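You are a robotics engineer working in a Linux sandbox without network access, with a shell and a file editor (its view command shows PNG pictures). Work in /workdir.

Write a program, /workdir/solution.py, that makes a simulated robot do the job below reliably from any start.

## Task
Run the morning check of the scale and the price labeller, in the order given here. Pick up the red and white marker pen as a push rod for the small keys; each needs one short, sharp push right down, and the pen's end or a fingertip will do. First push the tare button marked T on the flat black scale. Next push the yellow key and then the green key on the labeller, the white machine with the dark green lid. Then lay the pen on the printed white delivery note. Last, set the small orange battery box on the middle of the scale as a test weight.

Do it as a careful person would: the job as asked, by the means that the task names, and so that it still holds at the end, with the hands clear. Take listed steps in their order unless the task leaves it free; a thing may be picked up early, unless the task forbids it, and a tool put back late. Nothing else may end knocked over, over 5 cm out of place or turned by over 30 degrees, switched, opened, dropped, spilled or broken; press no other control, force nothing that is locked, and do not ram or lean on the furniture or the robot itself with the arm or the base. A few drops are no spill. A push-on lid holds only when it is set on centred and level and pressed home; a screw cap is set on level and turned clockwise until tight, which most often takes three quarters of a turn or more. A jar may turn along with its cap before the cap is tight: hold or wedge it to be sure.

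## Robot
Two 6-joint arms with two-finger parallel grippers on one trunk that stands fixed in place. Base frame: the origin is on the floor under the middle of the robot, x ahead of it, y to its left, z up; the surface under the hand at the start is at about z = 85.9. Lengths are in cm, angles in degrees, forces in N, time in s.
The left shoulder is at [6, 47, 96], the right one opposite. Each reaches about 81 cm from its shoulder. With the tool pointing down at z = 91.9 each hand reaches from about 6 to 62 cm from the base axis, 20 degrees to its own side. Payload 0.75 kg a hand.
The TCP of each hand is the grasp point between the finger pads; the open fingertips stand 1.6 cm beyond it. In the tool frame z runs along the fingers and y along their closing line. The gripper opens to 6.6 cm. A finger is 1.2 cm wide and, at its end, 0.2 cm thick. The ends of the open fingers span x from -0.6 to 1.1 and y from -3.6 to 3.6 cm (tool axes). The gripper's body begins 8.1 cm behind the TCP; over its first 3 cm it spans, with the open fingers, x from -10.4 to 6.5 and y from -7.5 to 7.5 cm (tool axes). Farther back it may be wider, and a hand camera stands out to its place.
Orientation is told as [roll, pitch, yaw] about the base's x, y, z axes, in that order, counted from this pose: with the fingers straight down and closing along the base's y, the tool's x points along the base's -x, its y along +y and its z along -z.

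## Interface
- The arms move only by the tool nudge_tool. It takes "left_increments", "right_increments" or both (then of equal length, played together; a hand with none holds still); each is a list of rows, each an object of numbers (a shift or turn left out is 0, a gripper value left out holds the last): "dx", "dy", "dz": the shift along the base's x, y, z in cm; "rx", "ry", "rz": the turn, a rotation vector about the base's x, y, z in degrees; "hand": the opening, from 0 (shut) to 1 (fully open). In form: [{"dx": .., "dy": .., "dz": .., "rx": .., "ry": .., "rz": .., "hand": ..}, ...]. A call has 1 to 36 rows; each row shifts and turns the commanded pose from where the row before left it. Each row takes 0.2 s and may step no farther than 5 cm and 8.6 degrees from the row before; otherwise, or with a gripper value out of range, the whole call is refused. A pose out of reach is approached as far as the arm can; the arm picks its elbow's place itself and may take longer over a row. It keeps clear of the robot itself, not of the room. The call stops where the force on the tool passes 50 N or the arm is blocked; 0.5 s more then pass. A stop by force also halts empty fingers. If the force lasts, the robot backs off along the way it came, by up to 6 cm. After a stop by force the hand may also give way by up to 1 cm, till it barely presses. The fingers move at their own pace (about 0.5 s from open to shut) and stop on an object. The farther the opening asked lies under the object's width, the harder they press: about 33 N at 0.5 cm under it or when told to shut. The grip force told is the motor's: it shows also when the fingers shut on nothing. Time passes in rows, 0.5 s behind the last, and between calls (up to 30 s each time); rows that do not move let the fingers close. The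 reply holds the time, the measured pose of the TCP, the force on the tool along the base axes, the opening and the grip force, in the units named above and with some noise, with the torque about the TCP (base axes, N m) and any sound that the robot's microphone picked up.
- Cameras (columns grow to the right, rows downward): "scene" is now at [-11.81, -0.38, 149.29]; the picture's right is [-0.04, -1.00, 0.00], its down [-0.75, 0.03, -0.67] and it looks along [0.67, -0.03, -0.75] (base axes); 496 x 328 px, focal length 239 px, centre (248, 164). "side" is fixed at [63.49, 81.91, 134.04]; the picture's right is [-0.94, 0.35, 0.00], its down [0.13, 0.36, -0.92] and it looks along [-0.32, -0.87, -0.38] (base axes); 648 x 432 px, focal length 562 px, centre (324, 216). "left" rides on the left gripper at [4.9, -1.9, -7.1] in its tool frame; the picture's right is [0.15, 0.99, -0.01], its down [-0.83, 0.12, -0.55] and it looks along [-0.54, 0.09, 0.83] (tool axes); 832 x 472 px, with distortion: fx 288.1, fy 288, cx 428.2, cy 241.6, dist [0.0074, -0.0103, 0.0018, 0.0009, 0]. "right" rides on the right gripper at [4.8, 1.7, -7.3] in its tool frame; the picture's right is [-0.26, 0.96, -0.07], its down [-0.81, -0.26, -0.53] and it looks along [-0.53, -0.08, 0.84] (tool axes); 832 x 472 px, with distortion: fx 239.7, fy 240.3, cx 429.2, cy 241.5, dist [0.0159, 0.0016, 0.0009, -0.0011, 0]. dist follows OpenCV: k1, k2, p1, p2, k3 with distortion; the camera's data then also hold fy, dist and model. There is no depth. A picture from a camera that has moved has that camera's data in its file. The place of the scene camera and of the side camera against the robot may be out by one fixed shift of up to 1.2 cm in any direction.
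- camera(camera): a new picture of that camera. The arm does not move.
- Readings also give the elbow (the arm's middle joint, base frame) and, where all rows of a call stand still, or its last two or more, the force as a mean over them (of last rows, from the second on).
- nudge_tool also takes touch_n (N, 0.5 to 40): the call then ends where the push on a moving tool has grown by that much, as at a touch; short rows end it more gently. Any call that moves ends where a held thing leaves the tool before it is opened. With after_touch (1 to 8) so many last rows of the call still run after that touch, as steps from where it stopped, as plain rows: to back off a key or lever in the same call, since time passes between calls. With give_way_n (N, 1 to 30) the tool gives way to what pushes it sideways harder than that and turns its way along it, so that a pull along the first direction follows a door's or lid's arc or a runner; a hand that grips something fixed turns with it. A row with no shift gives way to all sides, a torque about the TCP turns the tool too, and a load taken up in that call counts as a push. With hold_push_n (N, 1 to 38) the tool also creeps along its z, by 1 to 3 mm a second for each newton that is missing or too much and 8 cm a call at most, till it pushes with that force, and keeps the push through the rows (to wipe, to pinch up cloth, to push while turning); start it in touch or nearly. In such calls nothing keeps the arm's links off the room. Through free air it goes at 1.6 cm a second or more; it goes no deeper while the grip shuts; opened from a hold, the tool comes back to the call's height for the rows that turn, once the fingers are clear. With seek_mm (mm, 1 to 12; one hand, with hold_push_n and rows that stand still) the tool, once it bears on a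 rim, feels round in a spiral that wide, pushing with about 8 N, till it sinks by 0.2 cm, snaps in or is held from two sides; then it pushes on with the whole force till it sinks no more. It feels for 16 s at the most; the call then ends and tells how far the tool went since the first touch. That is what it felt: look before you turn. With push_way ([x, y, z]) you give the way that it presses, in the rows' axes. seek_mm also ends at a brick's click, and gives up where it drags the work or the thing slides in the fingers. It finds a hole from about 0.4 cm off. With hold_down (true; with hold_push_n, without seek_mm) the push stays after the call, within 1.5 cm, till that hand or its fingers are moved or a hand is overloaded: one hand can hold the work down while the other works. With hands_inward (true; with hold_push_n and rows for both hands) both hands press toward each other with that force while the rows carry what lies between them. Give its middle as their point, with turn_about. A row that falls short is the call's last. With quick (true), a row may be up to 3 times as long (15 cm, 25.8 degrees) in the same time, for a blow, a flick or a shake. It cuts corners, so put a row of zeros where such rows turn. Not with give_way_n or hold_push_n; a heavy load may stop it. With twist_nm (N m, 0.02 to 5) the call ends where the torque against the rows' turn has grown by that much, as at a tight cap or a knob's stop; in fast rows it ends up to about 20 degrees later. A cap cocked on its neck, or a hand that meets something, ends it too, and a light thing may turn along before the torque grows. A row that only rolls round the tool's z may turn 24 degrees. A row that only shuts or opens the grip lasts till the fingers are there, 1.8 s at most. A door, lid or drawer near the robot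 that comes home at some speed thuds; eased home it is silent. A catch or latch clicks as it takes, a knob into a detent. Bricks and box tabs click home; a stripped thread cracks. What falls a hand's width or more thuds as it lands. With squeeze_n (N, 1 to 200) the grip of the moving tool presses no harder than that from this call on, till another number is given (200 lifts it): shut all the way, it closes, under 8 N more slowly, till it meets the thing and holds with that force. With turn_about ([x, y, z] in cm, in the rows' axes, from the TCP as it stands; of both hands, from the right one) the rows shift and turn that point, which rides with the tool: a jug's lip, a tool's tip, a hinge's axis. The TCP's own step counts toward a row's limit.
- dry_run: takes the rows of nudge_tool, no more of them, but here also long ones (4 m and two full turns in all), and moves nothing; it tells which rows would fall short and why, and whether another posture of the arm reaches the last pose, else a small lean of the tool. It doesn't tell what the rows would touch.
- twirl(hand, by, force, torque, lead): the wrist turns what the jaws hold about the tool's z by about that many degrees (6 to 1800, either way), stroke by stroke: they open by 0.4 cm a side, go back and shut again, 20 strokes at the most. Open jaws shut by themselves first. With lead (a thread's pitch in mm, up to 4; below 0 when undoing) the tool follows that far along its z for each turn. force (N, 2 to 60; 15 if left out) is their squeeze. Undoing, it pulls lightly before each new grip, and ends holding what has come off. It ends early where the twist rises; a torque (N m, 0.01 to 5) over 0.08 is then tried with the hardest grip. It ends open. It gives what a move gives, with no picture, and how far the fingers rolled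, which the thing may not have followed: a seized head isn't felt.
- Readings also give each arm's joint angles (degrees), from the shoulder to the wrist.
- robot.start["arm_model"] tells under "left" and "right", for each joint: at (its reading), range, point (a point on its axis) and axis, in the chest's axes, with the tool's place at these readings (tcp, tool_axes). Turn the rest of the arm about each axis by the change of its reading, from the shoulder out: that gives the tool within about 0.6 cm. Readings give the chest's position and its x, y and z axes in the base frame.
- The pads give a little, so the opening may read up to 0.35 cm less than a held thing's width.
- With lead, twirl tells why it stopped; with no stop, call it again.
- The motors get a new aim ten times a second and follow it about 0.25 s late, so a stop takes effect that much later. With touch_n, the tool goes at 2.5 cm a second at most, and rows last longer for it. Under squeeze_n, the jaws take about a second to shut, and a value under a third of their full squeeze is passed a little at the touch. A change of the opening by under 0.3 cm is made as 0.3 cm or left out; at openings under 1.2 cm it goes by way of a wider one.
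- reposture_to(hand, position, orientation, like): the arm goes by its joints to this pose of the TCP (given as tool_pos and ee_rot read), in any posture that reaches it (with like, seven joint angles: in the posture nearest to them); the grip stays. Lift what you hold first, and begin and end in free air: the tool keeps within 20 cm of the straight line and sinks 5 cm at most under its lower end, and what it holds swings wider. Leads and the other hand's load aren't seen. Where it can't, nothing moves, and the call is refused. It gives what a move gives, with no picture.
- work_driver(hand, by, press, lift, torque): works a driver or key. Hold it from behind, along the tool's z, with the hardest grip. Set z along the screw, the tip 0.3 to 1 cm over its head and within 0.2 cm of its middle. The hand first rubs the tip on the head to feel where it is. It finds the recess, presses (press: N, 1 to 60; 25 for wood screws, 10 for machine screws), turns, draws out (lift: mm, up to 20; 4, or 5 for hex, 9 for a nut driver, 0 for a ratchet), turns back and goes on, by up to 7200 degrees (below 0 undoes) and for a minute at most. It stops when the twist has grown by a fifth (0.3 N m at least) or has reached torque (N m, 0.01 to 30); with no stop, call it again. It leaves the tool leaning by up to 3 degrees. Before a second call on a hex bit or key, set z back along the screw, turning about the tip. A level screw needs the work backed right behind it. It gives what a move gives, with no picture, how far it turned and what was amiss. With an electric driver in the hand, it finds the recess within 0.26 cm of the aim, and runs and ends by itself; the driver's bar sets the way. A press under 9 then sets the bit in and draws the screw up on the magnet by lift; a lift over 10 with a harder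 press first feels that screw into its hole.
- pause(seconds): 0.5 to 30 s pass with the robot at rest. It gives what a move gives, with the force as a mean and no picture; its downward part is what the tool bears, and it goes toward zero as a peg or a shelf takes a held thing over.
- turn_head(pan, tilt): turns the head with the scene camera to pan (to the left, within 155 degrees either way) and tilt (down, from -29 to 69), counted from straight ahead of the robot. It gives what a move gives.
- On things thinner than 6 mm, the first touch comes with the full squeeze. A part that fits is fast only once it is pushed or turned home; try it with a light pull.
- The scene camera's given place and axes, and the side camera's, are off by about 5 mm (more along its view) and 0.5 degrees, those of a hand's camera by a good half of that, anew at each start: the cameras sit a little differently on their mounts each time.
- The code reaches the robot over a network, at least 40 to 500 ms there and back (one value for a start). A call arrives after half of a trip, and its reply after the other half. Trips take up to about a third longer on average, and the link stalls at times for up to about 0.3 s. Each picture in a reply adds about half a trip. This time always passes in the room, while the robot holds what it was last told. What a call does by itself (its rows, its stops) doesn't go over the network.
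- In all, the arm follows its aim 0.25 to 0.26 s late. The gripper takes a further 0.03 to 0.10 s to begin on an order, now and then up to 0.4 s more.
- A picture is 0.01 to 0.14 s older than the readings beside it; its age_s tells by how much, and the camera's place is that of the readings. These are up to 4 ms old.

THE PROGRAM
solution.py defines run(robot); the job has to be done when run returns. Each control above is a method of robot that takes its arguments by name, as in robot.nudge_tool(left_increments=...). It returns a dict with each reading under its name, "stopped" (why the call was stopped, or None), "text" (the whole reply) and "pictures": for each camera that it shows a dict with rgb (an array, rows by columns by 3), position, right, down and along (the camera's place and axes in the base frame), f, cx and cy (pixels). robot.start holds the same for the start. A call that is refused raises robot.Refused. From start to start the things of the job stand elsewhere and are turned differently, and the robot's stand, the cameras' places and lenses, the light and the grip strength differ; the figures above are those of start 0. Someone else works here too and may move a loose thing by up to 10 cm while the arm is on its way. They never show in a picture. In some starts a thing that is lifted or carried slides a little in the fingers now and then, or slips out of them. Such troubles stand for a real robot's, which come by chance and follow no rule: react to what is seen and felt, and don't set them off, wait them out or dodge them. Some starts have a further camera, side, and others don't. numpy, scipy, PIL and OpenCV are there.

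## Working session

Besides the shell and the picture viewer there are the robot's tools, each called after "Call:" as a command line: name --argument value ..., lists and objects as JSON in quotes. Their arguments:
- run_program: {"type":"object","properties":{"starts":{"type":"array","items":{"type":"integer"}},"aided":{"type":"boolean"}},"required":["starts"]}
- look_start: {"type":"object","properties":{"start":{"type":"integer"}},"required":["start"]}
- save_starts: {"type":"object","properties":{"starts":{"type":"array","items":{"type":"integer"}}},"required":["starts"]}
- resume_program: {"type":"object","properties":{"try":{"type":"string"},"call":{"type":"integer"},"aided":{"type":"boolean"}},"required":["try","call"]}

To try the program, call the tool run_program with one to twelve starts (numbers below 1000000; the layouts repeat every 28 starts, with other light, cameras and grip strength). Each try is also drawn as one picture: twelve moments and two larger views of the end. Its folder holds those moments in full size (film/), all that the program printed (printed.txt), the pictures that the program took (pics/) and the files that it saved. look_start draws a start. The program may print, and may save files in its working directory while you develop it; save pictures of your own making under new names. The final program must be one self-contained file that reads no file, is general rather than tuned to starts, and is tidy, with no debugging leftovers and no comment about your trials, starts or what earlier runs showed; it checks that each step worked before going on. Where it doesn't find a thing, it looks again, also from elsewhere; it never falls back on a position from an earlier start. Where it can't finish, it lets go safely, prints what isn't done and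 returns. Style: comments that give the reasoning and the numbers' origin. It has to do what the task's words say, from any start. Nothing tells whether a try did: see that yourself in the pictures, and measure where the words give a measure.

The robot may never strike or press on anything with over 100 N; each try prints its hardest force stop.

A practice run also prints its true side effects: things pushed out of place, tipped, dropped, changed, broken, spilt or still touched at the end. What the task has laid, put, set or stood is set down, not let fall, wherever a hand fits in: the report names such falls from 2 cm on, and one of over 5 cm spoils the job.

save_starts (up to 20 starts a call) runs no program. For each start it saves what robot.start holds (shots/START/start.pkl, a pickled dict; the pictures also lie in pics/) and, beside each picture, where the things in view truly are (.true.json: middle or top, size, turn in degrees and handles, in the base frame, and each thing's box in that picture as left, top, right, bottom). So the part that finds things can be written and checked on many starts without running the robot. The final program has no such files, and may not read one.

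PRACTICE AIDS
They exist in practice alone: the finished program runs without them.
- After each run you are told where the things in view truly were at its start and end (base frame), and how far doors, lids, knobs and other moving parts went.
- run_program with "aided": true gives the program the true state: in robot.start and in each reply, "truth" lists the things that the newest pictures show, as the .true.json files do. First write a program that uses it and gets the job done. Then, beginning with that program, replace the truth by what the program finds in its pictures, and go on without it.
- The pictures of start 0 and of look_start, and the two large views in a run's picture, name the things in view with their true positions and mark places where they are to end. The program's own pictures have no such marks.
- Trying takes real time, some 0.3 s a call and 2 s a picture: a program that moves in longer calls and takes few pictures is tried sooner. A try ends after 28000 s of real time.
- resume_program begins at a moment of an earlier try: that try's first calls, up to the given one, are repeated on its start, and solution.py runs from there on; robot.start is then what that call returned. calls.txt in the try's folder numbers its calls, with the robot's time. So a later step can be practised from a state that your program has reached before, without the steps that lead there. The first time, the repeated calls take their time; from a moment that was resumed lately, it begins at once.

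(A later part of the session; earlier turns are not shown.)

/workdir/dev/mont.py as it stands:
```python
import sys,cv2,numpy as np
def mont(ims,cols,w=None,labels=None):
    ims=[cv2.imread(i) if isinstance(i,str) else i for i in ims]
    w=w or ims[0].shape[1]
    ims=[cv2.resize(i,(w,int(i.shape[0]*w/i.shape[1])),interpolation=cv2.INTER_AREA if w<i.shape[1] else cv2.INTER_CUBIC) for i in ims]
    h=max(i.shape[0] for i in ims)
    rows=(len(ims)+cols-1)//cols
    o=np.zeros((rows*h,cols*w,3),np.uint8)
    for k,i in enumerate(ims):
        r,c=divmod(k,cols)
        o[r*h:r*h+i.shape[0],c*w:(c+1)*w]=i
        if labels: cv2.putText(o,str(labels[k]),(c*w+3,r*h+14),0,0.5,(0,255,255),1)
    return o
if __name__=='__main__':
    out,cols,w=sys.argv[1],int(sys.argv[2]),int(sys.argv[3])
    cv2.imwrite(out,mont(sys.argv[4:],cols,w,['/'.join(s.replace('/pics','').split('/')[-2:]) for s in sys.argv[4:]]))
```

```bash
cd /workdir && cat src/50_plan.py
```

```text
# ---------------------------------------------------------------- planning

def labeller_blocks(keys):
    """The labeller's tower, printer and base, measured from its keys."""
    return [Block(keys.point(foot), keys.yaw, size) for foot, size in (
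        ((6.5, -11.5, 0), (13.4, 11.0, 21.5)), ((6.4, 0, 0), (17.2, 10.6, 10.0)),
        ((8.3, 0, 0), (13.4, 10.6, 11.7)), ((5.0, -6.1, 0), (21.5, 24.0, 3.5)))]


def above(position, axes, height):
    """A place on the way down to a pose. For a leaning hand the way leans half as much,
    which keeps the far side of the bench in reach."""
    forward = axes[..., 2] / -axes[..., 2:, 2] + UP
    return position + height * (UP - 0.5 * forward)


class Grasp:
    """A way to hold a thing across its width. To reach farther, the hand may lean along the
    thing's length or, less gladly since the fingers then close aslant, tilt about it."""

    def __init__(self, name, size, lean, tilt, shift, opening):
        self.name, self.size, self.opening = name, size, opening
        self.lean, self.tilt = lean, tilt
        self.axes = about_x(tilt) @ attitude(0.0, lean)
        # The lower fingertip goes right down to the bench for the pen, to get under its widest
        # part. On the box, 3 to 4 cm of the pads are enough and keep the camera off the bench.
        slant = abs(self.axes[2, 1])
        depth = min(size[2] - 0.1, min(2.8, 4.2 * np.cos(np.radians(lean))) + 2.5 * slant)
        to_tips = (depth - slant * opening) / 2 * self.axes[:, 2] / -self.axes[2, 2]
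        self.offset = (shift, 0, size[2] - depth / 2) + to_tips - fingertip(self.axes)
        self.rise = depth + 2.0                         # lifts the fingertips 2 cm clear
        self.sink = slant * (opening - size[1]) / 2     # the lower fingertip's rise as it closes
        body = np.array([(x, y, z) for x in np.linspace(-0.5, 0.5, 5) for y in (-0.5, 0.5)
                         for z in (0, 1)]) * size
        self.body = (body - self.offset) @ self.axes    # the thing in the tool frame
        # The box is thin card: 3 N hold it, and from about 10 N on it keeps a dent.
        self.squeeze, self.weight = (6, 4.0) if name == "box" else (FULL_SQUEEZE, 0.2)

    def pose(self, foot, yaw):
        """The hand's pose when the thing stands at this foot with this yaw."""
        return foot + about_z(yaw) @ self.offset, about_z(yaw) @ self.axes


def grasp_options(name, size):
    """Rows of (cost, lean, tilt, shift, opening), the cheapest first."""
    if name == "pen":
        # A narrow opening fits in beside other things, but leaves less room for error.
        tilts, openings, easy_tilt, easy_shift = range(-24, 25, 8), {4.6: 0, 3.2: 0.4}, 16, 2.5
    else:
        # In so light a grip the box would swing down if it were held far from its middle.
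        tilts, openings, easy_tilt, easy_shift = range(-18, 19, 6), {FULL_OPENING: 0}, 7, 1.2
    return sorted(
        ((lean / 50) ** 2 + (tilt / easy_tilt) ** 2 + (shift / easy_shift) ** 2 + narrowness,
         lean, tilt, shift, opening)
        for lean in range(-35, 61, 5) for tilt in tilts for opening, narrowness in openings.items()
        for shift in np.linspace(-0.24, 0.24, 5) * size[0])


class Bench:
    """What is known of the bench and the things on it, and the poses that fit in there."""

    def __init__(self):
        self.z, self.things, self.map = BENCH_GUESS, {}, None
        self.surveyed, self.disagreements, self.correction = {}, {}, np.zeros(3)

    def seen_from_afar(self, name, thing):
        self.things[name], self.surveyed[name] = thing, thing.foot - self.correction

    def seen_from_near(self, name, thing):
        """The scene camera is out by up to 3 cm, and by much the same all over the bench.
        So what a hand's camera finds corrects the places of the other things too, unless
        the difference is so large that the thing must have been moved."""
        difference = thing.foot - self.surveyed[name]
        if length(difference) < 4:
            self.disagreements[name] = difference
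            shift = np.median(list(self.disagreements.values()), axis=0) - self.correction
            self.correction += shift
            self.z += shift[2]
            self.map.plan.points += shift
            for other in self.things.values():
                other.foot += shift * (other is not thing)
        self.things[name] = thing

    def blocks(self, ignore=()):
        return [block for name, thing in self.things.items() if name not in ignore
                for block in (labeller_blocks(thing) if name == "keys" else [thing])]

    def crowding(self, positions, axes, width, ignore=(), load=None, fingers=True):
        """How short of room the hand is in each pose: 0 with the wanted gap all round, 1 at
        a touch. The fingers are placed by sight and need less of a gap than the rest."""
        groups = [(HAND_BODY, 3.0)]
        if fingers:
            groups += [(finger_points(width, side), 1.2) for side in (-1, 1)]
        if load is not None:
            groups.append((load.body, 2.0))
        shape = np.vstack([points for points, _ in groups])
        wanted = np.concatenate([np.full(len(points), gap) for points, gap in groups])
        points = positions[..., None, :] + shape @ np.swapaxes(axes, -1, -2)
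        # The map is drawn some 1 cm too wide, by contact shadows and blur.
        room = np.minimum(self.map.distance(points) + 0.1, 99)
        for block in self.blocks((*ignore, "note")):
            room = np.minimum(room, block.distance(points))
        body = len(HAND_BODY)
        room[..., :body] = np.minimum(room[..., :body], 1.5 * (points[..., :body, 2] - self.z))
        return np.maximum(1 - room / wanted, 0).max(axis=-1)

    def pose_costs(self, arm, grasp, feet, yaws):
        """What it costs to hold the thing at each of these places; infinite if impossible."""
        positions, axes = grasp.pose(feet, yaws)
        raised = above(positions, axes, grasp.rise)
        costs = np.full(len(yaws), np.inf)
        able = arm.reaches(positions, axes, 28) & arm.reaches(raised, axes, 25)
        if able.any():
            poses = [(p[able], axes[able]) for p in (positions, raised)]
            crowding = np.maximum(*(self.crowding(*pose, grasp.opening, [grasp.name]) for pose in poses))
            elbow = np.minimum(*(arm.elbow_for(*pose) for pose in poses))
            costs[able] = (np.where(crowding > 1.0, np.inf, 8 * crowding ** 2)
                           + (1 + grasp.weight / 2) * ramp(elbow, 55, 25) ** 2
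                           + 0.2 * (arm.joints_for(*poses[0])[:, 5] / 170) ** 2)
        return costs

    def best_place(self, arm, grasp, places, limit=np.inf):
        """The cheapest of the places (feet, yaws, costs); returns (cost, foot, yaw)."""
        feet, yaws, costs = places
        best = (np.inf, None, None)
        order = np.argsort(costs)
        for some in np.array_split(order, len(order) // 300 + 1):
            if len(some) and costs[some[0]] < min(best[0], limit):
                total = costs[some] + self.pose_costs(arm, grasp, feet[some], yaws[some])
                if total.min() < best[0]:
                    best = (total.min(), feet[some[total.argmin()]], yaws[some[total.argmin()]])
        return best

    def best_grasp(self, arm, name, places):
        """The grasp that serves best for both picking up and setting down at one of the
        places; returns (cost, grasp, the thing's yaw as the hand takes it)."""
        thing = self.things[name]
        yaws = thing.yaw + np.array([0.0, 180.0])
        # Keeping the present yaw, if it is as good, saves half a turn after each new look.
        turning = 0.3 * np.abs(wrap(yaws - heading(arm.axes[:, 1]) + 90)) / 180
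        best = (np.inf, None, None)
        for cost, *option in grasp_options(name, thing.size):
            if cost >= best[0]:
                break
            grasp = Grasp(name, thing.size, *option)
            costs = cost + turning + self.pose_costs(arm, grasp, thing.foot, yaws)
            if costs.min() < best[0]:
                cost = costs.min() + self.best_place(arm, grasp, places, best[0] - costs.min())[0]
                if cost < best[0]:
                    best = (cost, grasp, yaws[costs.argmin()])
        return best

    def places_on_note(self):
        """Places for the pen: near the note's middle, with both ends well inside its edges."""
        note = self.things["note"]
        spots = np.array([(x, y, 0) for x in np.arange(-6, 7, 1.5) for y in np.arange(-6, 7, 1.5)])
        feet, yaws = with_yaws(note.point(spots))
        half = about_z(yaws) @ (PEN_LENGTH / 2, 0, 0)
        margin = np.min([note.size[:2] / 2 - np.abs(note.local(feet + end)[:, :2])
                         for end in (half, -half)], axis=(0, 2))
        return feet, yaws, (length(feet - note.foot) / 3.5) ** 2 + 0.3 * np.maximum(3 - margin, 0) ** 2

    def places_on_scale(self):
        feet, yaws = with_yaws(self.things["scale"].point([PAN_AT]))
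        return feet, yaws, np.zeros(len(yaws))

    def free_places(self, name, arms):
        """A dozen free spots on the bench, with all yaws, that these arms reach best."""
        spots = self.map.plan.points[::5, ::5].reshape(-1, 3) * (1, 1, 0) + self.z * UP
        reach = np.max([length((spots - arm.shoulder)[:, :2]) for arm in arms], axis=0)
        room = np.min([block.distance(spots + UP) for block in self.blocks([name, "note"])]
                      + [self.map.distance(spots), self.map.at(self.map.inland, spots)], axis=0)
        # The pen's ends and the box's corners lie within 7 cm of their middles.
        costs = ((np.maximum(10 - room, 0) / 3) ** 2
                 + ramp(self.things["note"].distance(spots), 7, 0))
        chosen = [k for k in np.argsort(costs + ((reach - 50) / 7) ** 2) if room[k] > 7][:12]
        feet, yaws = with_yaws(spots[chosen])
        return feet, yaws, np.repeat(costs[chosen], len(YAWS))

    def places_between(self, giver, taker):
        """Places where one arm can leave the box so that the other can take it."""
        feet, yaws, costs = self.free_places("box", [giver, taker])
        size = self.things["box"].size
        taking = [cost + self.pose_costs(taker, Grasp("box", size, lean, tilt, shift, opening), feet, yaws + half)
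                  for cost, lean, tilt, shift, opening in grasp_options("box", size)
                  if lean % 10 == 0 and lean >= 0 and tilt == shift == 0 for half in (0, 180)]
        return feet, yaws, costs + np.min(taking, axis=0)

    def waiting_place(self, arm):
        """The nearest place 8 cm over free bench where the left hand is out of the right
        one's way: two hands' breadths, 26 cm, to the left of the keys."""
        spots = self.map.plan.points[::2, ::2].reshape(-1, 3)
        wants = np.array([26 + self.things["keys"].foot[1] - spots[:, 1], 12 - self.map.distance(spots),
                          10 - self.map.at(self.map.inland, spots)])
        costs = length((spots - arm.position)[:, :2]) + 3 * np.maximum(wants, 0).sum(axis=0)
        return at_height(spots[costs.argmin()], self.z + TIP_Z + 8)

    def pushing_axes(self, arm, points, options):
        """Of the options (yaw, lean, roll, cost), the attitude for pushing these points."""
        yaw, lean, roll, cost = np.array(options, float).T
        axes = attitude(yaw, lean, roll)
        for point in points:
            position = point - fingertip(axes)
            able = arm.reaches(position + 3 * UP, axes, 24) & arm.reaches(position - 2 * UP, axes)
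            cost = np.where(able, cost, np.inf) + 8 * self.crowding(position, axes, 0, fingers=False) ** 2
            cost += 2 * ramp(arm.elbow_for(position, axes), 55, 25) ** 2
        if np.isinf(cost.min()):
            raise Trouble("the key is out of reach")
        trace("push axes", np.array(options[cost.argmin()]), cost.min())
        return axes[cost.argmin()]

    def route(self, arm, position, axes):
        """Stops that lead up, across and down to a pose, no higher than the way needs, so
        that a thing that slips has not far to fall."""
        ignore = [arm.load.name] if arm.load else []
        best = (np.inf, None)
        for z in max(arm.position[2], position[2]) + np.arange(0, 22, 2):
            stops = [arm.raised(arm.position, arm.axes, z), arm.raised(position, axes, z)]
            across = arm.path(stops, 2.0)[len(arm.path(stops[:1], 2.0)):]
            # In a long move the hand may run 1.5 cm under its line.
            crowding = self.crowding(np.array([p for p, _ in across]) - 1.5 * UP,
                                     np.array([a for _, a in across]), arm.width, ignore, arm.load).max()
            if crowding < best[0] - 0.05:
                best = (crowding, stops)
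        return best[1] + [(position, axes)]


YAWS = np.arange(0.0, 360.0, 10.0)


def with_yaws(feet):
    """Every foot with every yaw."""
    return np.repeat(feet, len(YAWS), axis=0), np.tile(YAWS, len(feet))
```

```bash
cd /workdir && cat src/60_job.py; cat dev/debug.py; cat mk
```

```text
# ---------------------------------------------------------------- the job

SPOTTERS = {"scale": spot_scale, "keys": spot_keys, "note": spot_note, "pen": spot_pen,
            "box": spot_box}
OUTLINES = {"pen": pen_outlines, "scale": scale_outlines, "keys": key_outlines, "box": box_outlines}
WHOLE_BENCH = (18, 80, -45, 60)     # all that either hand can reach
# Here the hands are above everything on the bench and out of the scene camera's way.
PARKING = {"left": np.array([24.0, 55.0, 113.0]), "right": np.array([26.0, -47.0, 113.0])}


class Job:
    """The steps of the morning check. Each raises Trouble if it fails and can then be redone."""

    def __init__(self, robot):
        self.robot, self.bench = robot, Bench()
        self.arms = self.left, self.right = Arm(robot, "left"), Arm(robot, "right")
        self.errand, self.handovers = None, 0

    # ---- looking

    def overviews(self):
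        """Pictures of the whole bench, each from somewhere else, taken as they are asked for."""
        for pan, tilt in ((8, 46), (25, 52), (-10, 40)):
            self.robot.turn_head(pan=pan, tilt=tilt)
            yield View(self.robot.camera(camera="scene")["pictures"]["scene"])
        if "side" in self.robot.start["pictures"]:
            yield View(self.robot.camera(camera="side")["pictures"]["side"])
        for arm, yaw in ((self.left, -25.0), (self.right, 35.0)):
            if arm.load is None:
                arm.go(at_height(arm.shoulder + about_z(yaw)[:, 0] * 52, PARKING[arm.side][2]),
                       attitude(yaw, 10.0))
                view = arm.look()
                self.park(arm)
                yield view

    def survey(self, *needed):
        """Parks the free hands and finds the things anew; looks on until it has the needed."""
        busy = [arm for arm in self.arms if arm.load is not None]
        for arm in self.arms:
            if arm not in busy:
                self.park(arm)
        # An arm that is still over the bench may hide things, which then keep their places.
        missing, views = set(needed if busy else SPOTTERS), []
        for view in self.overviews():
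            view.position = view.position + self.bench.correction
            views.append(view)
            for name in filter(missing.__contains__, SPOTTERS):
                thing = SPOTTERS[name](view, self.bench.z, WHOLE_BENCH)
                if thing is None:
                    trace("  survey MISSED", name, SCORES[name])
                    continue
                if name in ("pen", "box", "scale"):
                    thing = self.put_on_ground(view, name, thing)
                trace("  survey", name, round(SCORES[name], 2), thing.foot, round(thing.yaw), thing.size[2])
                self.bench.seen_from_afar(name, thing)
                missing.remove(name)
            if missing.isdisjoint(needed):
                break
        else:
            raise Trouble("cannot find the " + " and the ".join(sorted(missing.intersection(needed))))
        if not busy:
            low = [thing for name, thing in self.bench.things.items() if name != "keys"]
            self.bench.map = BenchMap(views[0], self.bench.z, low)

    def put_on_ground(self, view, name, thing):
        """A far picture tells no depth, so the thing is taken to rest on the bench or the scale."""
        middle = view.pixels(thing.point(UP * thing.size[2] / 2))

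        def foot_at(z):
            return at_height(view.on_level(middle, z + thing.size[2] / 2), z)

        thing.foot, scale = foot_at(self.bench.z), self.bench.things.get("scale")
        if name != "scale" and scale is not None:
            on_scale = foot_at(scale.point(PAN_AT)[2])
            if scale.distance(on_scale) < 0.1:
                thing.foot = on_scale
        return fit_outlines(thing, OUTLINES[name](view, thing), (3, 0.05, 10))[0]

    def locate(self, arm, name, near):
        """Finds a thing with a hand's camera. The first look searches all round, since someone
        may have moved it by 10 cm; the look from near checks and refines the first."""
        view, guess = arm.look(), self.bench.things[name]
        if not near:
            guess = SPOTTERS[name](view, guess.foot[2], area_around(guess.foot, 12))
            trace("  spot", name, round(SCORES[name], 2), guess and (guess.foot, round(guess.yaw), guess.size[2]))
            if guess is None:
                raise Trouble(f"the {name} is not where it was")
        thing, skew = guess, arm.skew
        for _ in range(2):
            sightings = OUTLINES[name](view.skewed(skew), thing)
            thing, skew, share = fit_outlines(guess, sightings, (1.5, 0.5, 5) if near else (3, 0.7, 15), skew)
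        trace("  fit", name, thing.foot, round(thing.yaw), round(thing.zoom, 3), "skew", skew, round(share, 2), [len(s[2]) for s in sightings])
        if (share < 0.5 or sum(len(outline) for _, _, outline in sightings) < 20
                or length(thing.foot - guess.foot) > (3.5 if near else 6)):
            raise Trouble(f"the {name} is not clearly seen")
        arm.skew = skew
        if near:
            self.bench.seen_from_near(name, thing)
        else:
            self.bench.things[name] = thing

    # ---- moving

    def check(self, arm, ran):
        """After a move: is the load still held, and did the move run to its end?"""
        if arm.load is not None:
            if not ran:
                arm.play([{}] * 3)      # lets the fingers close, should they be empty
            if arm.width < arm.load.size[1] - 1.2:
                name, arm.load = arm.load.name, None
                raise Trouble(f"the {name} slipped out of the fingers")
        if not ran:
            raise Trouble(f"the {arm.side} arm was stopped")

    def travel(self, arm, position, axes):
        self.check(arm, arm.move(self.bench.route(arm, position, axes), step=2.5 if arm.load else 3.5))

    def park(self, arm):
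        position = PARKING[arm.side]
        if length(arm.position - position) > 3:
            raised = arm.raised(arm.position, arm.axes, position[2])
            self.check(arm, arm.move([raised, (position, attitude(0.0))]))

    # ---- picking up and setting down

    def pick_up(self, arm, name, places):
        def plan():
            cost, grasp, yaw = self.bench.best_grasp(arm, name, places())
            if grasp is None:
                raise Trouble(f"the {arm.side} hand cannot get at the {name}")
            trace("  grasp", round(cost, 2), "lean", grasp.lean, "tilt", grasp.tilt, "yaw", round(yaw), "offset", grasp.offset)
            return grasp, yaw - self.bench.things[name].yaw

        def pose(height):
            thing = self.bench.things[name]
            position, axes = grasp.pose(thing.foot, thing.yaw + way_round)
            return above(position, axes, height), axes

        grasp, way_round = plan()
        arm.grip(FULL_OPENING)
        # The first look is from as nearly overhead as the arm allows, 24 cm from the camera.
        thing = self.bench.things[name]
        self.travel(arm, *arm.within_reach(thing.foot + UP, attitude(thing.yaw + way_round), back=16))
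        self.locate(arm, name, near=False)
        grasp, way_round = plan()
        self.travel(arm, *pose(grasp.rise + 1))
        arm.grip(grasp.opening)
        self.locate(arm, name, near=True)
        self.check(arm, arm.settle_at(*pose(grasp.rise - 0.8), (0.2, 0.6, 1.5)))
        if name == "pen":
            self.check(arm, arm.go(*pose(0.8), step=1.0))
            arm.touch_down(pose(-1.5)[0][2], grasp.sink)
        else:
            self.check(arm, arm.settle_at(*pose(0), (0.5, 0.8, 0.5)))
        trace("  at grasp", arm.position - pose(0)[0])
        arm.grip(0, grasp.squeeze)
        if not -1.2 < arm.width - grasp.size[1] < 0.6:
            arm.grip(grasp.opening)
            arm.go(*pose(grasp.rise + 1))
            raise Trouble(f"the fingers missed the {name}")
        arm.load = grasp
        self.check(arm, arm.go(*arm.raised(*pose(0), arm.position[2] + 4), step=1.0))

    def set_down(self, arm, places):
        grasp = arm.load
        cost, foot, yaw = self.bench.best_place(arm, grasp, places())
        if foot is None:
            raise Trouble(f"the {arm.side} hand cannot bring the {grasp.name} there")
        trace("  place", round(cost, 2), foot, yaw)
        position, axes = grasp.pose(foot, yaw)
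        self.travel(arm, position + 3.5 * UP, axes)
        self.check(arm, arm.settle_at(position + 1.5 * UP, axes, (0.4, 0.4, 1.5)))
        touched = arm.touch_down(position[2] - 3)
        trace("  at place", arm.position - position)
        self.check(arm, True)
        if not touched:
            raise Trouble(f"nothing bears the {grasp.name}")
        arm.grip(grasp.opening, grasp.squeeze)
        arm.load, self.bench.things[grasp.name] = None, Block(foot, yaw, grasp.size)
        self.check(arm, arm.go(above(arm.position, axes, grasp.rise + 1), axes, step=1.5))

    # ---- pushing keys

    def push(self, name, spot, options, beside, stride):
        """One short push on the key at this spot of the thing, with the right hand's shut
        fingertips. They hide a key that is under them, so it is sighted from beside it."""
        arm = self.right

        def target():
            return self.bench.things[name].point(spot) - fingertip(axes)

        arm.grip(0)
        axes = self.bench.pushing_axes(arm, [self.bench.things[name].point(spot)], options)
        ahead = unit(at_height(axes[:, 0], 0))
        self.travel(arm, *arm.within_reach(target() - beside / 2 * ahead, axes, back=12))
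        self.locate(arm, name, near=False)
        self.travel(arm, target() - beside * ahead + 3.5 * UP, axes)
        self.locate(arm, name, near=True)
        # The keys take about 2 N; the rest is for the joints' friction and errors in height.
        for force in (9, 16):
            self.check(arm, arm.go(target() + 3.5 * UP, axes, step=2.0))
            self.check(arm, arm.settle_at(target() + 2.2 * UP, axes, (0.15, 0.2, 0.6)))
            trace("  hover", arm.position - target())
            bottom = force * arm.give(target()) + 0.4
            depths = [*np.arange(stride - 2.2, bottom - 0.3, stride), bottom, bottom, -4.0]
            ran = arm.follow(arm.path([(target() - depth * UP, axes) for depth in depths])[1:])
            clicked = "click" in str(arm.reply.get("heard"))
            if not ran:
                arm.go(target() + 4 * UP, axes)
            if clicked:
                return
        raise Trouble("the key did not click")

    # ---- the steps

    def hold_pen(self):
        if self.left.load is not None:
            self.check(self.left, self.left.play([{}]))
            return
        self.survey(*SPOTTERS)
        self.pick_up(self.left, "pen", self.bench.places_on_note)
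        self.travel(self.left, self.bench.waiting_place(self.left), self.left.axes)

    def push_tare(self):
        self.hold_pen()
        outward = heading(self.bench.things["scale"].point(TARE_AT) - self.right.shoulder)
        options = [(outward, lean, roll, (lean / 40) ** 2 + (wrap(roll + 90) / 90) ** 2)
                   for lean in range(0, 45, 5) for roll in range(-160, 170, 10)]
        self.push("scale", TARE_AT, options, beside=2.0, stride=0.8)

    def push_key(self, side):
        self.hold_pen()
        facing = self.bench.things["keys"].yaw
        options = [(facing + aside, lean, roll,
                    ((lean - 45) / 30) ** 2 + ((aside - 15) / 40) ** 2 + ((roll - 180) / 40) ** 2)
                   for aside in range(-15, 50, 5) for lean in range(30, 75, 3) for roll in range(150, 211, 10)]
        self.push("keys", (0, side * KEY_SPACING / 2, KEY_HEIGHT), options, beside=5.0, stride=1.3)

    def lay_pen(self):
        self.hold_pen()
        self.park(self.right)
        self.set_down(self.left, self.bench.places_on_note)
        self.survey("pen", "note", "box", "scale")
        if not self.pen_on_note():
            raise Trouble("the pen does not lie on the note")

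    def pen_on_note(self):
        pen, note = self.bench.things["pen"], self.bench.things["note"]
        trace("  pen on note", note.local(pen.foot))
        return np.all(np.abs(note.local(pen.foot)[:2]) < note.size[:2] / 2 - 2)

    def plan_box(self):
        """The arm that is to take the box next, and the places to which it is to bring it:
        onto the scale or, if that is awkward for both, to where the other can take over."""
        options = []
        for arm, other in (self.arms, self.arms[::-1]):
            for places, detour in ((self.bench.places_on_scale, 0),
                                   (partial(self.bench.places_between, arm, other), 2 + 3 * self.handovers)):
                options.append((self.bench.best_grasp(arm, "box", places())[0] + detour, arm, places))
        trace("  plan box", np.array([option[0] for option in options]))
        return min(options, key=lambda option: option[0])[1:]

    def weigh_box(self):
        places = None
        while places != self.bench.places_on_scale:
            if not (self.left.load or self.right.load):
                self.errand = self.plan_box()
                self.pick_up(self.errand[0], "box", self.errand[1])
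            arm, places = self.errand
            self.set_down(arm, places)
            self.handovers += 1
            self.survey("scale", "box")
        offset = self.bench.things["scale"].point(PAN_AT) - self.bench.things["box"].foot
        trace("  box on scale", offset)
        if length(offset[:2]) > 1.5:
            raise Trouble("the box is off the scale's middle")

    def keep_pen_on_note(self):
        if self.left.load or not self.pen_on_note():
            self.lay_pen()

    def let_go(self, arm):
        """Leaves whatever the hand holds on a free part of the bench and draws back."""
        if arm.load:
            self.set_down(arm, partial(self.bench.free_places, arm.load.name, [arm]))
        self.park(arm)

    def attempt(self, title, step, look_again=True):
        """Tries a step up to five times; tells whether it was done."""
        for number in range(5):
            try:
                trace("STEP", title)
                if number and look_again:
                    self.survey()
                step()
                return True
            except (Trouble, self.robot.Refused) as trouble:
                print(f"Trying to {title}: {trouble}.")
        return False


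def run(robot):
    job = Job(robot)
    steps = [("pick up the pen", job.hold_pen),
             ("push the tare button", job.push_tare),
             ("push the yellow key", partial(job.push_key, -1)),
             ("push the green key", partial(job.push_key, 1)),
             ("lay the pen on the note", job.lay_pen),
             ("set the box on the scale", job.weigh_box),
             ("see that the pen is still on the note", job.keep_pen_on_note)]
    while steps and job.attempt(*steps[0]):
        del steps[0]
    for arm in job.arms[::-1]:
        job.attempt(f"clear the {arm.side} hand", partial(job.let_go, arm), look_again=False)
    print("Not done: " + "; ".join(title for title, _ in steps) + "." if steps
          else "The morning check is done.")

# ---- development wrapper
import pickle as _pk
np.set_printoptions(precision=2,suppress=True,linewidth=200)
class _Spy:
    def __init__(s,r):
        s._r=r; s.start=r.start; s.Refused=r.Refused; s.n=0; s.last=r.start; s.k=0; s.tag=''; s.truth={}
        s._t(r.start); _pk.dump(r.start,open('start.pkl','wb'))
    def _t(s,o):
        t=o.get('truth') or []
        if isinstance(t,dict): t=t.get('things',[])
        for x in t: s.truth[x['name']]=x
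    def __getattr__(s,name):
        def f(**kw):
            import sys
            o=getattr(s._r,name)(**kw); s._t(o)
            if name!='dry_run': s.n+=1
            if 't' in o and 'left_tool_pos' in o: s.last=o
            fr=sys._getframe(1); st=[]
            while fr and len(st)<7:
                st.append(fr.f_code.co_name); fr=fr.f_back
            st=[x for x in st[:st.index('run') if 'run' in st else 7] if x not in('play','follow','look')]
            if name=='camera':
                s.k+=1
                pic=dict(o['pictures'][kw['camera']]); pic['png']=cv2.imencode('.png',pic.pop('rgb'))[1]
                _pk.dump(dict(cam=kw['camera'],pic=pic,read={k:v for k,v in s.last.items() if k not in('pictures','truth','text')},truth=dict(s.truth),tag=s.tag,stack=st,call=s.n),open(f'v{s.k:03d}.pkl','wb'))
                print(f'  #{s.n} pic v{s.k:03d}',kw['camera'],s.tag,'<'.join(st[:3]))
            elif name=='nudge_tool':
                for h in('left','right'):
                    if h+'_increments' in kw:
                        with open('moves.pkl','ab') as _f: _pk.dump((h,kw[h+'_increments'],{k:v for k,v in o.items() if k not in('pictures','truth')},st),_f)
                        ex={k:v for k,v in o.items() if not k.startswith(('left_','right_','chest','head','left joints','right joints')) and k not in('pictures','truth','text','t','stops so far') and not k.startswith('stopped in') and v}
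                        print(f'  #{s.n} t{o["t"]}',h[0].upper(),len(kw[h+'_increments']),o[h+'_tool_pos'],o[h+'_ee_rot'],'F',o[h+'_contact_force'],'w',o[h+'_grip_width'],o[h+'_gripper_force'],'<'.join(st[:2]),ex or '')
            return o
        return f
_run=run
def run(robot): _run(_Spy(robot))
_run2=run
def run(robot):
    import traceback
    try: _run2(robot)
    except Exception: print(traceback.format_exc())
    print(' '*4000)
#!/bin/bash
cd /workdir; cat src/*.py dev/debug.py > solution.py; python -m pyflakes solution.py 2>/dev/null | grep -v redefinition; python -c "import ast;ast.parse(open('solution.py').read())"
```

```bash
cd /workdir && cat dev/log.py dev/vv.py dev/ov.py dev/common.py dev/ed.py; ls runs | tail -15; python dev/log.py 019_start117 -v | tail -70
```

```text
# compact log: log.py PREFIX [-v]
import sys,glob,re
for d in sorted(glob.glob(f'/workdir/runs/{sys.argv[1]}*')):
    print('==',d.split('/')[-1])
    L=[l.rstrip() for l in open(d+'/printed.txt') if l.strip()]
    o=[]
    for l in L:
        if l.strip().startswith('miss'): o[-1]+=' '+re.sub(' +',' ',l);continue
        o.append(re.sub(r'np.float64|array',' ',l))
    for l in o:
        if '-v' not in sys.argv and l.strip().startswith('#') and '{' not in l: continue
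        if '-v' not in sys.argv and l.strip().startswith('survey') and 'MISS' not in l: continue
        if '-q' in sys.argv:
            t=l.strip()
            if "{'heard': 'click'}" in t: print('click',end=' ');continue
            if t.startswith(('STEP','push axes','hover','grasp','place','plan box','at ')): continue
            if t.startswith('spot') and 'None' not in t and float(t.split()[2])>.25: continue
            if t.startswith('fit') and float(t.split('] ')[-1].split()[0])>.8: continue
        print(re.sub(r'[ ,]+',' ',l)[:230])
# usage: vv.py cols width RUNFOLDER:n ...   (pictures the program took)
import sys,glob,pickle,cv2
sys.path.insert(0,'/workdir/dev')
from mont import mont
A=sys.argv[3:]
R=[pickle.load(open(f"/workdir/runs/{a.split(':')[0]}/v{int(a.split(':')[1]):03d}.pkl",'rb')) for a in A]
cv2.imwrite('/workdir/dev/m1.png',mont([cv2.imdecode(r['pic']['png'],1)[:,:,::-1].copy() for r in R],int(sys.argv[1]),int(sys.argv[2]),A))
# usage: ov.py cols width  RUNFOLDERPREFIX:pic:name ...   overlay of fit (guess from spotter near truth)
exec(open('/workdir/dev/t2.py').read().split("if __name__")[0])
def trace(*a): pass
class Replay(FakeRobot):
    def camera(s,camera): return {'pictures':{camera:s.pic}}
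def handview(d,n,calib=True):
    st=pickle.load(open(d+'/start.pkl','rb')) if os.path.exists(d+'/start.pkl') else start(int(d.split('start')[-1]))[0]
    r=load(f'{d}/v{n:03d}.pkl')
    if r['cam'] in('scene','side'): return View(r['pic']),r,None
    R=Replay(st);A=Arm(R,r['cam'])
    for k in range(1,n+1):
        q=load(f'{d}/v{k:03d}.pkl')
        if q['cam']==r['cam']:
            R.pic=q['pic'];A.read(q['read'])
            if not calib: A.calibrate=lambda *a:None;A.mount_error*=0
            v=A.look()
    return v,r,A
SZ=dict(pen=(13.5,1.8,1.8),scale=SCALE_SIZE,box=BOX_SIZE,keys=(4.4,10.6,KEY_HEIGHT),note=(21,14.8,0))
def trueblock(r,name):
    c,y=tr(r['truth'])[name];return Block(c-UP*(SZ[name][2]/2 if name!='keys' else 10.2),y,SZ[name])
def draw(r,b,S,skew,zoom=2):
    im=cv2.resize(r['pic']['rgb'][:,:,::-1],None,fx=zoom,fy=zoom,interpolation=cv2.INTER_CUBIC);al=[]
    for v,part,o in S:
        p=((v.skewed(skew) if skew is not None else v).pixels(b.point(part))+.5)*zoom-.5;al.append(p)
        cv2.polylines(im,[cv2.convexHull(np.clip(p,-9000,9000).round().astype(np.int32))],True,(0,255,0),1)
        for q in o: cv2.circle(im,tuple(((q+.5)*zoom).astype(int).tolist()),1,(255,0,255),-1)
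    al=np.vstack(al);lo=np.maximum(al.min(0)-40,0).astype(int);hi=np.minimum(al.max(0)+40,im.shape[1::-1]).astype(int)
    c=(lo+hi)//2;h=max(hi[1]-lo[1],(hi[0]-lo[0])*2//3,60);return cv2.getRectSubPix(im,(int(h*1.5),int(h)),(float(c[0]),float(c[1])))
if __name__=='__main__':
  ims=[]
  for a in sys.argv[3:]:
    d,n,name=a.split(':');d='/workdir/runs/'+d;v,r,A=handview(d,int(n));t=trueblock(r,name)
    g=SPOTTERS[name](v,t.foot[2],area_around(t.foot,13));print(a,'spot',round(SCORES[name],2),g and (g.foot-t.foot,wrap(g.yaw-t.yaw)),A and A.mount_error)
    b=g=g or t;skew=np.zeros(3)
    for _ in range(2):
        S=OUTLINES[name](v.skewed(skew),b);b,skew,sh=fit_outlines(g,S,(3,.7,15),skew)
    print('   fit',b.foot-t.foot,round(wrap(b.yaw-t.yaw),1),round(b.zoom,3),skew,round(sh,2),[len(s[2]) for s in S]);ims.append(draw(r,b,S,skew,3))
  cv2.imwrite('/workdir/dev/m1.png',mont(ims,int(sys.argv[1]),int(sys.argv[2]),sys.argv[3:]))
import glob,pickle,json,sys,os,re
sys.path.insert(0,'/workdir/dev')
from mont import mont
for _f in sorted(glob.glob('/workdir/src/*.py')): exec(compile(open(_f).read(),_f,'exec'))
np.set_printoptions(precision=2,suppress=True,linewidth=200)
def load(f):
    r=pickle.load(open(f,'rb'));r['pic']['rgb']=cv2.imdecode(r['pic']['png'],1);return r
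def start(s):
    d=pickle.load(open(f'/workdir/shots/{s}/start.pkl','rb'));T={}
    for f in glob.glob(f'/workdir/shots/{s}/pics/*.true.json'):
        for t in json.load(open(f))['things']: T[t['name']]=t
    return d,T
class FakeRobot:
    def __init__(s,d): s.start=d
def sub(f,a,b):
    import glob
    f=glob.glob(f'/workdir/src/{f}*')[0] if not '/' in f else f
    s=open(f).read(); assert s.count(a)==1,(f,a,s.count(a)); open(f,'w').write(s.replace(a,b))
018_start13
018_start22
018_start7
019_start114
019_start115
019_start116
019_start117
019_start118
019_start120
019_start121
019_start122
019_start123
019_start124
019_start126
019_start127
 #84 t178.6 R 3 [26.01 -47.1 115.02] [-0.9 2.7 -0.8] F [-0.3 0.5 0.4] w 6.6 0.1 grip<pick_up
 #85 t183.3 R 20 [35.4 -0.73 101.49] [0.4 -14.1 56.0] F [-11.4 -19.8 -6.5] w 6.6 0.1 move<travel miss [-0.02 0.06 -1.16]
 #86 pic v014 right locate<pick_up<weigh_box
 spot box 0.88 ( ([38.6 2.99 86.23]) 57 (4.0))
 fit box [37.89 2.1 85.85] 57 0.994 skew [-1.06 1.61 0.01] 1.0 [45]
 grasp 0.18 lean 20 tilt 0 yaw 57 offset [0.74 0. 2.99]
 #87 t185.8 R 6 [37.54 1.78 94.49] [0.0 -19.7 56.7] F [-0.7 2.0 6.1] w 6.6 0.1 move<travel miss [-0.18 -0.05 -0.15]
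 #88 t187.1 R 3 [37.55 1.78 94.47] [0.0 -19.6 56.7] F [0.1 1.5 5.6] w 6.6 0.0 grip<pick_up
 #89 pic v015 right locate<pick_up<weigh_box
 fit box [37.75 2.39 85.89] 57 1.001 skew [-1.9 2.73 0. ] 0.9 [48]
 #90 t188.8 R 3 [37.79 2.31 92.83] [0.2 -20.1 56.8] F [3.2 4.2 6.8] w 6.6 0.0 move<go miss [ 0.03 -0.09 -0.05]
 #91 t190.3 R 4 [38.1 2.89 88.84] [-0.2 -20.0 56.9] F [3.7 4.1 6.8] w 6.6 0.0 move<go miss [-0.05 -0.12 -0.04]
 at grasp [-0.05 -0.12 -0.04]
 #92 t193.4 R 3 [38.02 2.9 88.66] [-0.1 -19.9 56.8] F [2.7 3.5 6.1] w 4.65 3.9 grip<pick_up
 #93 t195.8 R 6 [38.13 3.15 92.44] [0.2 -19.5 57.1] F [0.9 3.9 -9.9] w 4.02 3.6 move<go miss [-0.02 0.14 -0.22]
 place 0.0 [ 40.65 -17.06 88.04] 40.0
 #94 t198.7 R 11 [41.28 -16.46 95.29] [-0.2 -20.6 40.0] F [14.9 14.3 -2.6] w 3.75 4.0 move<travel miss [0.06 0.13 0.77]
Trying to set the box on the scale: the box slipped out of the fingers.
STEP set the box on the scale
 #95 t203.5 R 17 [29.56 -40.22 114.06] [2.0 -4.8 8.5] F [-2.4 -0.3 -2.0] w 1.02 0.2 move<park {'stopped': 'stopped in row 14 (right hand): the held thing left the tool; the commanded pose is now the measured one'} miss [3.56 6.78 
Trying to set the box on the scale: the right arm was stopped.
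STEP set the box on the scale
 #96 t205.1 R 5 [26.03 -46.91 112.96] [0.1 -0.2 0.1] F [11.1 1.9 7.7] w 0.0 10.5 move<park miss [ 0.03 0.09 -0.04]
 #98 pic v016 scene overviews<survey<attempt
 survey scale 0.86 [ 40.87 -18.95 86.19] 7 1.8
 survey keys 0.48 [ 61.7 -14.2 86.19] 3 10.35
 survey note 0.77 [56.4 31.8 86.19] 171 0.0
 survey pen 0.35 [48.86 29.84 86.19] 27 1.8
 survey MISSED box 0.55
 plan box [3.56 5.68 0.28 5.4 ]
 grasp 0.28 lean 20 tilt 0 yaw 57 offset [0.74 0. 2.99]
 #99 t217.4 R 3 [26.03 -46.92 112.96] [0.1 -0.1 0.1] F [0.5 0.7 1.5] w 6.6 0.2 grip<pick_up
 #100 t222.3 R 20 [35.31 -1.07 101.14] [0.1 -13.9 56.9] F [1.1 3.5 4.4] w 6.6 0.1 move<travel miss [-0.2 0.02 -1.21]
 #101 pic v017 right locate<pick_up<weigh_box
 spot box 0.55 None
Trying to set the box on the scale: the box is not where it was.
STEP set the box on the scale
 #102 t227.3 R 20 [26.19 -47.06 114.22] [-0.1 -1.0 0.0] F [10.9 1.6 8.3] w 6.6 0.0 move<park miss [ 0.19 -0.06 1.22]
 #104 pic v018 scene overviews<survey<attempt
 survey scale 0.86 [ 40.87 -18.95 86.19] 7 1.8
 survey keys 0.51 [ 61.7 -14.2 86.19] 3 10.35
 survey note 0.77 [56.4 31.8 86.19] 171 0.0
 survey pen 0.35 [56.33 33.68 86.19] 207 1.8
 survey MISSED box 0.55
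 plan box [3.57 5.68 0.28 5.4 ]
 grasp 0.28 lean 20 tilt 0 yaw 57 offset [0.74 0. 2.99]
 #105 t238.9 R 3 [26.19 -47.07 114.21] [-0.1 -1.0 0.0] F [12.7 1.5 8.4] w 6.6 0.0 grip<pick_up
 #106 t243.6 R 20 [35.37 -0.99 101.07] [0.1 -13.9 56.8] F [-13.7 -21.4 -9.7] w 6.6 0.0 move<travel miss [-0.14 0.1 -1.28]
 #107 pic v019 right locate<pick_up<weigh_box
 spot box 0.55 None
Trying to set the box on the scale: the box is not where it was.
STEP set the box on the scale
 #108 t248.5 R 19 [26.22 -47.05 114.18] [0.2 -1.2 0.2] F [12.1 2.5 7.9] w 6.6 0.0 move<park miss [ 0.22 -0.05 1.18]
 #110 pic v020 scene overviews<survey<attempt
 survey scale 0.86 [ 40.87 -18.96 86.19] 7 1.8
 survey keys 0.53 [ 61.7 -14.2 86.19] 3 10.35
 survey note 0.77 [56.4 31.8 86.19] 171 0.0
 survey pen 0.35 [48.86 29.84 86.19] 27 1.8
 survey MISSED box 0.55
 plan box [3.57 5.68 0.28 5.4 ]
 grasp 0.28 lean 20 tilt 0 yaw 57 offset [0.74 0. 2.99]
 #111 t259.9 R 3 [26.22 -47.08 114.18] [0.2 -1.1 0.1] F [11.2 1.0 6.6] w 6.6 0.0 grip<pick_up
 #112 t264.6 R 20 [35.44 -1.12 101.19] [0.1 -13.7 56.7] F [-8.6 -14.7 -4.7] w 6.6 0.0 move<travel miss [-0.07 -0.03 -1.16]
 #113 pic v021 right locate<pick_up<weigh_box
 spot box 0.55 None
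Trying to set the box on the scale: the box is not where it was.
STEP clear the right hand
 #114 t269.4 R 19 [26.04 -46.9 114.3] [0.0 -1.4 0.1] F [11.7 2.7 8.8] w 6.6 0.1 move<park miss [0.04 0.1 1.3 ]
STEP clear the left hand
Not done: set the box on the scale; see that the pen is still on the note.
```

```bash
cd /workdir && for d in runs/019* runs/018*; do echo == $d; awk '/STEP set the box/{f=1} f' $d/printed.txt | grep -E '^\s+#|grasp .* lean' | sed -E 's/.* w ([0-9.]+) ([0-9.-]+) ([a-z_]+)<([a-z_]+).*/\1\/\2/; s/.*lean (\S+) tilt (\S+).*/L\1T\2/' | grep -v '^6.6' | grep -v pic | tr '\n' ' '; echo; done; ls runs/019_start117
```

```text
== runs/019_start114
L40T0 6.58/0.2 6.58/0.0 L40T0 6.58/0.1 6.58/0.0 6.58/0.0 6.58/0.0 4.64/3.9 4.64/3.1 4.64/4.3 4.64/3.7 4.64/3.9 4.64/3.7 4.64/4.0 4.64/4.4 4.64/3.4 4.64/4.0 4.41/6.0 4.41/6.1 4.38/4.6 6.58/0.1 6.58/0.1 6.58/0.0 
== runs/019_start115

== runs/019_start116
L50T0 6.56/0.1 6.56/0.1 L50T6 6.56/0.0 6.56/0.1 6.56/0.1 6.56/0.1 4.59/4.2 4.59/4.0 4.59/4.5 4.59/3.5 4.59/3.6 4.59/3.8 4.56/3.1 4.46/4.8 4.43/4.7 6.59/0.1 6.59/0.1 6.59/0.0 L0T0 6.59/0.1 6.59/0.0 L0T0 6.59/0.1 6.59/0.1 6.59/0.1 6.59/0.0 6.59/0.2 4.59/3.8 4.43/4.9 4.43/4.5 4.43/4.1 4.43/4.3 4.43/4.8 4.43/4.3 4.43/4.2 4.43/4.9 4.43/3.8 4.4/4.0 4.4/3.8 6.59/0.1 6.59/0.0 6.59/0.1 
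== runs/019_start117
L30T0 6.57/0.1 6.57/0.0 L35T0 6.57/0.0 6.57/0.1 6.57/0.1 6.57/0.0 4.59/4.0 4.56/3.7 4.56/3.7 4.56/3.5 4.56/3.8 4.56/3.9 4.56/3.3 4.56/3.4 6.54/0.0 6.54/0.1 6.54/0.0 L20T0 L20T0 4.65/3.9 4.02/3.6 3.75/4.0 1.02/0.2 0.0/10.5 L20T0 L20T0 L20T0 
== runs/019_start118
L45T0 6.55/0.0 6.55/0.1 L45T0 6.55/0.1 6.55/0.1 6.55/0.1 6.55/0.1 4.62/4.0 4.61/4.0 4.4/6.4 4.39/6.3 4.39/5.9 4.39/5.6 4.39/6.3 4.39/5.9 4.39/5.7 4.39/5.7 4.39/6.4 4.38/5.7 6.58/0.1 6.58/0.2 6.58/0.0 
== runs/019_start120
L15T0 6.55/0.1 6.55/0.0 L15T0 6.55/0.1 6.55/0.1 6.55/0.0 6.55/0.2 4.7/3.5 4.7/3.5 4.4/6.8 4.4/6.7 4.4/6.6 4.4/6.2 4.4/6.0 4.4/6.1 4.4/6.1 4.4/5.7 4.37/5.8 4.37/5.4 6.58/0.1 6.58/0.0 6.58/0.1 L20T0 L15T0 4.54/4.5 4.51/3.5 4.51/3.7 4.51/3.6 4.51/4.1 4.51/3.2 4.51/3.3 4.51/4.2 4.51/4.1 4.51/3.9 4.51/4.0 4.31/7.2 4.28/6.0 6.58/0.0 6.58/0.0 6.58/0.0 
== runs/019_start121
L45T0 6.56/0.0 6.56/0.0 L45T0 6.56/0.1 6.56/0.0 6.56/0.0 6.56/0.1 4.66/3.9 4.44/5.3 4.42/5.2 4.42/5.0 4.42/4.7 4.42/4.1 4.42/4.4 
== runs/019_start122
L50T0 6.59/0.0 6.59/0.0 L45T0 6.59/0.0 6.59/0.2 6.59/0.1 6.59/0.0 4.59/4.5 4.58/4.6 4.58/4.0 4.58/3.9 4.58/4.2 4.58/4.2 4.58/3.9 4.58/4.7 4.58/4.1 4.58/4.1 4.58/4.0 4.58/3.8 4.56/3.3 6.56/0.0 6.56/0.0 6.56/0.0 
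== runs/019_start123
L55T0 L55T0 4.48/4.9 4.45/6.0 4.45/4.9 4.42/4.4 4.42/4.0 4.42/3.8 4.42/4.3 4.42/4.6 4.42/3.6 4.42/3.4 4.42/3.7 4.42/3.4 4.42/3.7 4.42/4.8 4.42/4.1 4.42/3.8 4.31/6.1 6.58/0.1 L0T0 L0T0 4.48/4.9 4.48/4.2 4.45/4.5 4.45/5.0 4.45/4.3 4.45/4.4 4.45/3.8 4.45/4.6 4.45/3.9 4.45/4.8 4.45/3.8 4.45/4.2 4.28/8.1 
== runs/019_start124
L40T0 6.55/0.0 6.55/0.0 L40T0 6.55/0.2 6.55/0.0 6.55/0.0 6.55/0.0 4.62/4.0 4.39/6.1 4.39/5.7 4.39/5.7 4.39/5.8 4.39/5.8 4.39/5.3 4.39/5.5 4.39/5.0 4.39/5.4 4.39/6.4 4.39/5.6 
== runs/019_start126
L40T0 6.56/0.1 6.56/0.0 L40T0 6.56/0.0 6.56/0.0 6.56/0.0 6.56/0.1 4.67/4.1 4.45/5.0 4.42/5.0 4.42/5.0 4.42/5.3 4.42/5.3 4.42/5.2 4.42/5.5 4.42/5.6 4.42/5.5 4.42/5.3 4.42/5.3 4.42/4.4 6.59/0.1 6.59/0.0 6.59/0.0 
== runs/019_start127
L45T0 6.55/0.1 6.55/0.0 L45T0 6.55/0.0 6.55/0.0 6.55/0.0 6.55/0.0 4.6/4.1 4.6/4.0 4.33/7.0 4.33/6.5 4.33/7.2 4.33/6.6 4.33/7.1 4.33/6.6 4.33/6.8 4.33/7.1 6.59/0.0 6.59/0.0 6.59/0.0 
== runs/018_start1
L55T0 6.55/0.0 6.55/0.0 L55T0 6.55/0.1 6.55/0.0 6.55/0.1 6.55/0.1 4.51/5.0 4.5/4.6 4.5/4.4 4.5/4.4 4.5/4.8 4.5/4.6 4.5/4.6 4.49/3.9 4.49/4.1 4.49/4.1 6.59/0.0 6.59/0.1 6.59/0.1 L15T0 L15T0 4.54/4.4 4.52/3.7 4.52/4.0 4.52/4.6 4.52/3.8 4.52/4.3 4.52/3.9 4.52/4.0 4.52/4.1 4.51/3.6 4.34/6.8 4.3/6.0 
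== runs/018_start13
L40T0 L35T0 4.49/5.7 4.47/5.3 4.47/5.4 4.47/5.3 4.47/5.6 4.47/5.3 4.47/5.4 4.47/5.1 4.47/5.4 4.47/5.2 4.47/4.9 4.47/4.8 6.57/0.3 6.57/0.1 6.57/0.1 L40T0 L40T0 4.47/4.8 4.45/4.8 4.45/4.9 4.45/4.0 4.45/4.5 4.45/4.4 4.45/4.3 4.45/3.9 4.45/4.4 4.45/4.6 4.45/4.1 4.45/3.9 
== runs/018_start22
L60T0 6.58/0.0 6.58/0.2 L60T-6 6.58/0.0 6.58/0.0 6.58/0.1 6.58/0.1 4.68/4.0 4.65/4.1 4.65/4.0 4.65/4.2 4.65/4.0 4.65/4.5 4.46/6.5 4.43/5.9 4.43/5.4 4.43/5.4 4.43/5.3 4.43/5.9 4.43/5.7 4.43/5.1 4.43/4.9 4.43/5.3 L15T0 L15T0 4.55/4.4 4.54/4.4 4.52/3.9 4.52/3.9 4.52/4.4 4.52/4.0 4.52/4.1 4.52/4.0 4.52/4.1 4.52/3.6 4.52/3.6 4.46/4.7 4.46/4.3 4.49/4.7 6.57/0.1 6.57/0.1 6.57/0.0 
== runs/018_start7
L50T6 6.54/0.0 6.54/0.2 L50T6 6.54/0.1 6.54/0.1 6.54/0.0 6.54/0.1 4.63/4.5 4.62/4.4 4.6/4.2 4.6/3.3 4.6/3.6 4.6/3.7 4.6/3.9 4.6/3.8 4.6/4.3 4.6/3.5 4.6/4.0 4.6/4.0 4.48/5.6 6.53/0.0 6.58/0.1 6.58/0.1 
calls.txt
film
film.png
moves.pkl
pics
printed.txt
solution.py
start.pkl
v001.pkl
v002.pkl
v003.pkl
v004.pkl
v005.pkl
v006.pkl
v007.pkl
v008.pkl
v009.pkl
v010.pkl
v011.pkl
v012.pkl
v013.pkl
v014.pkl
v015.pkl
v016.pkl
v017.pkl
v018.pkl
v019.pkl
v020.pkl
v021.pkl
```

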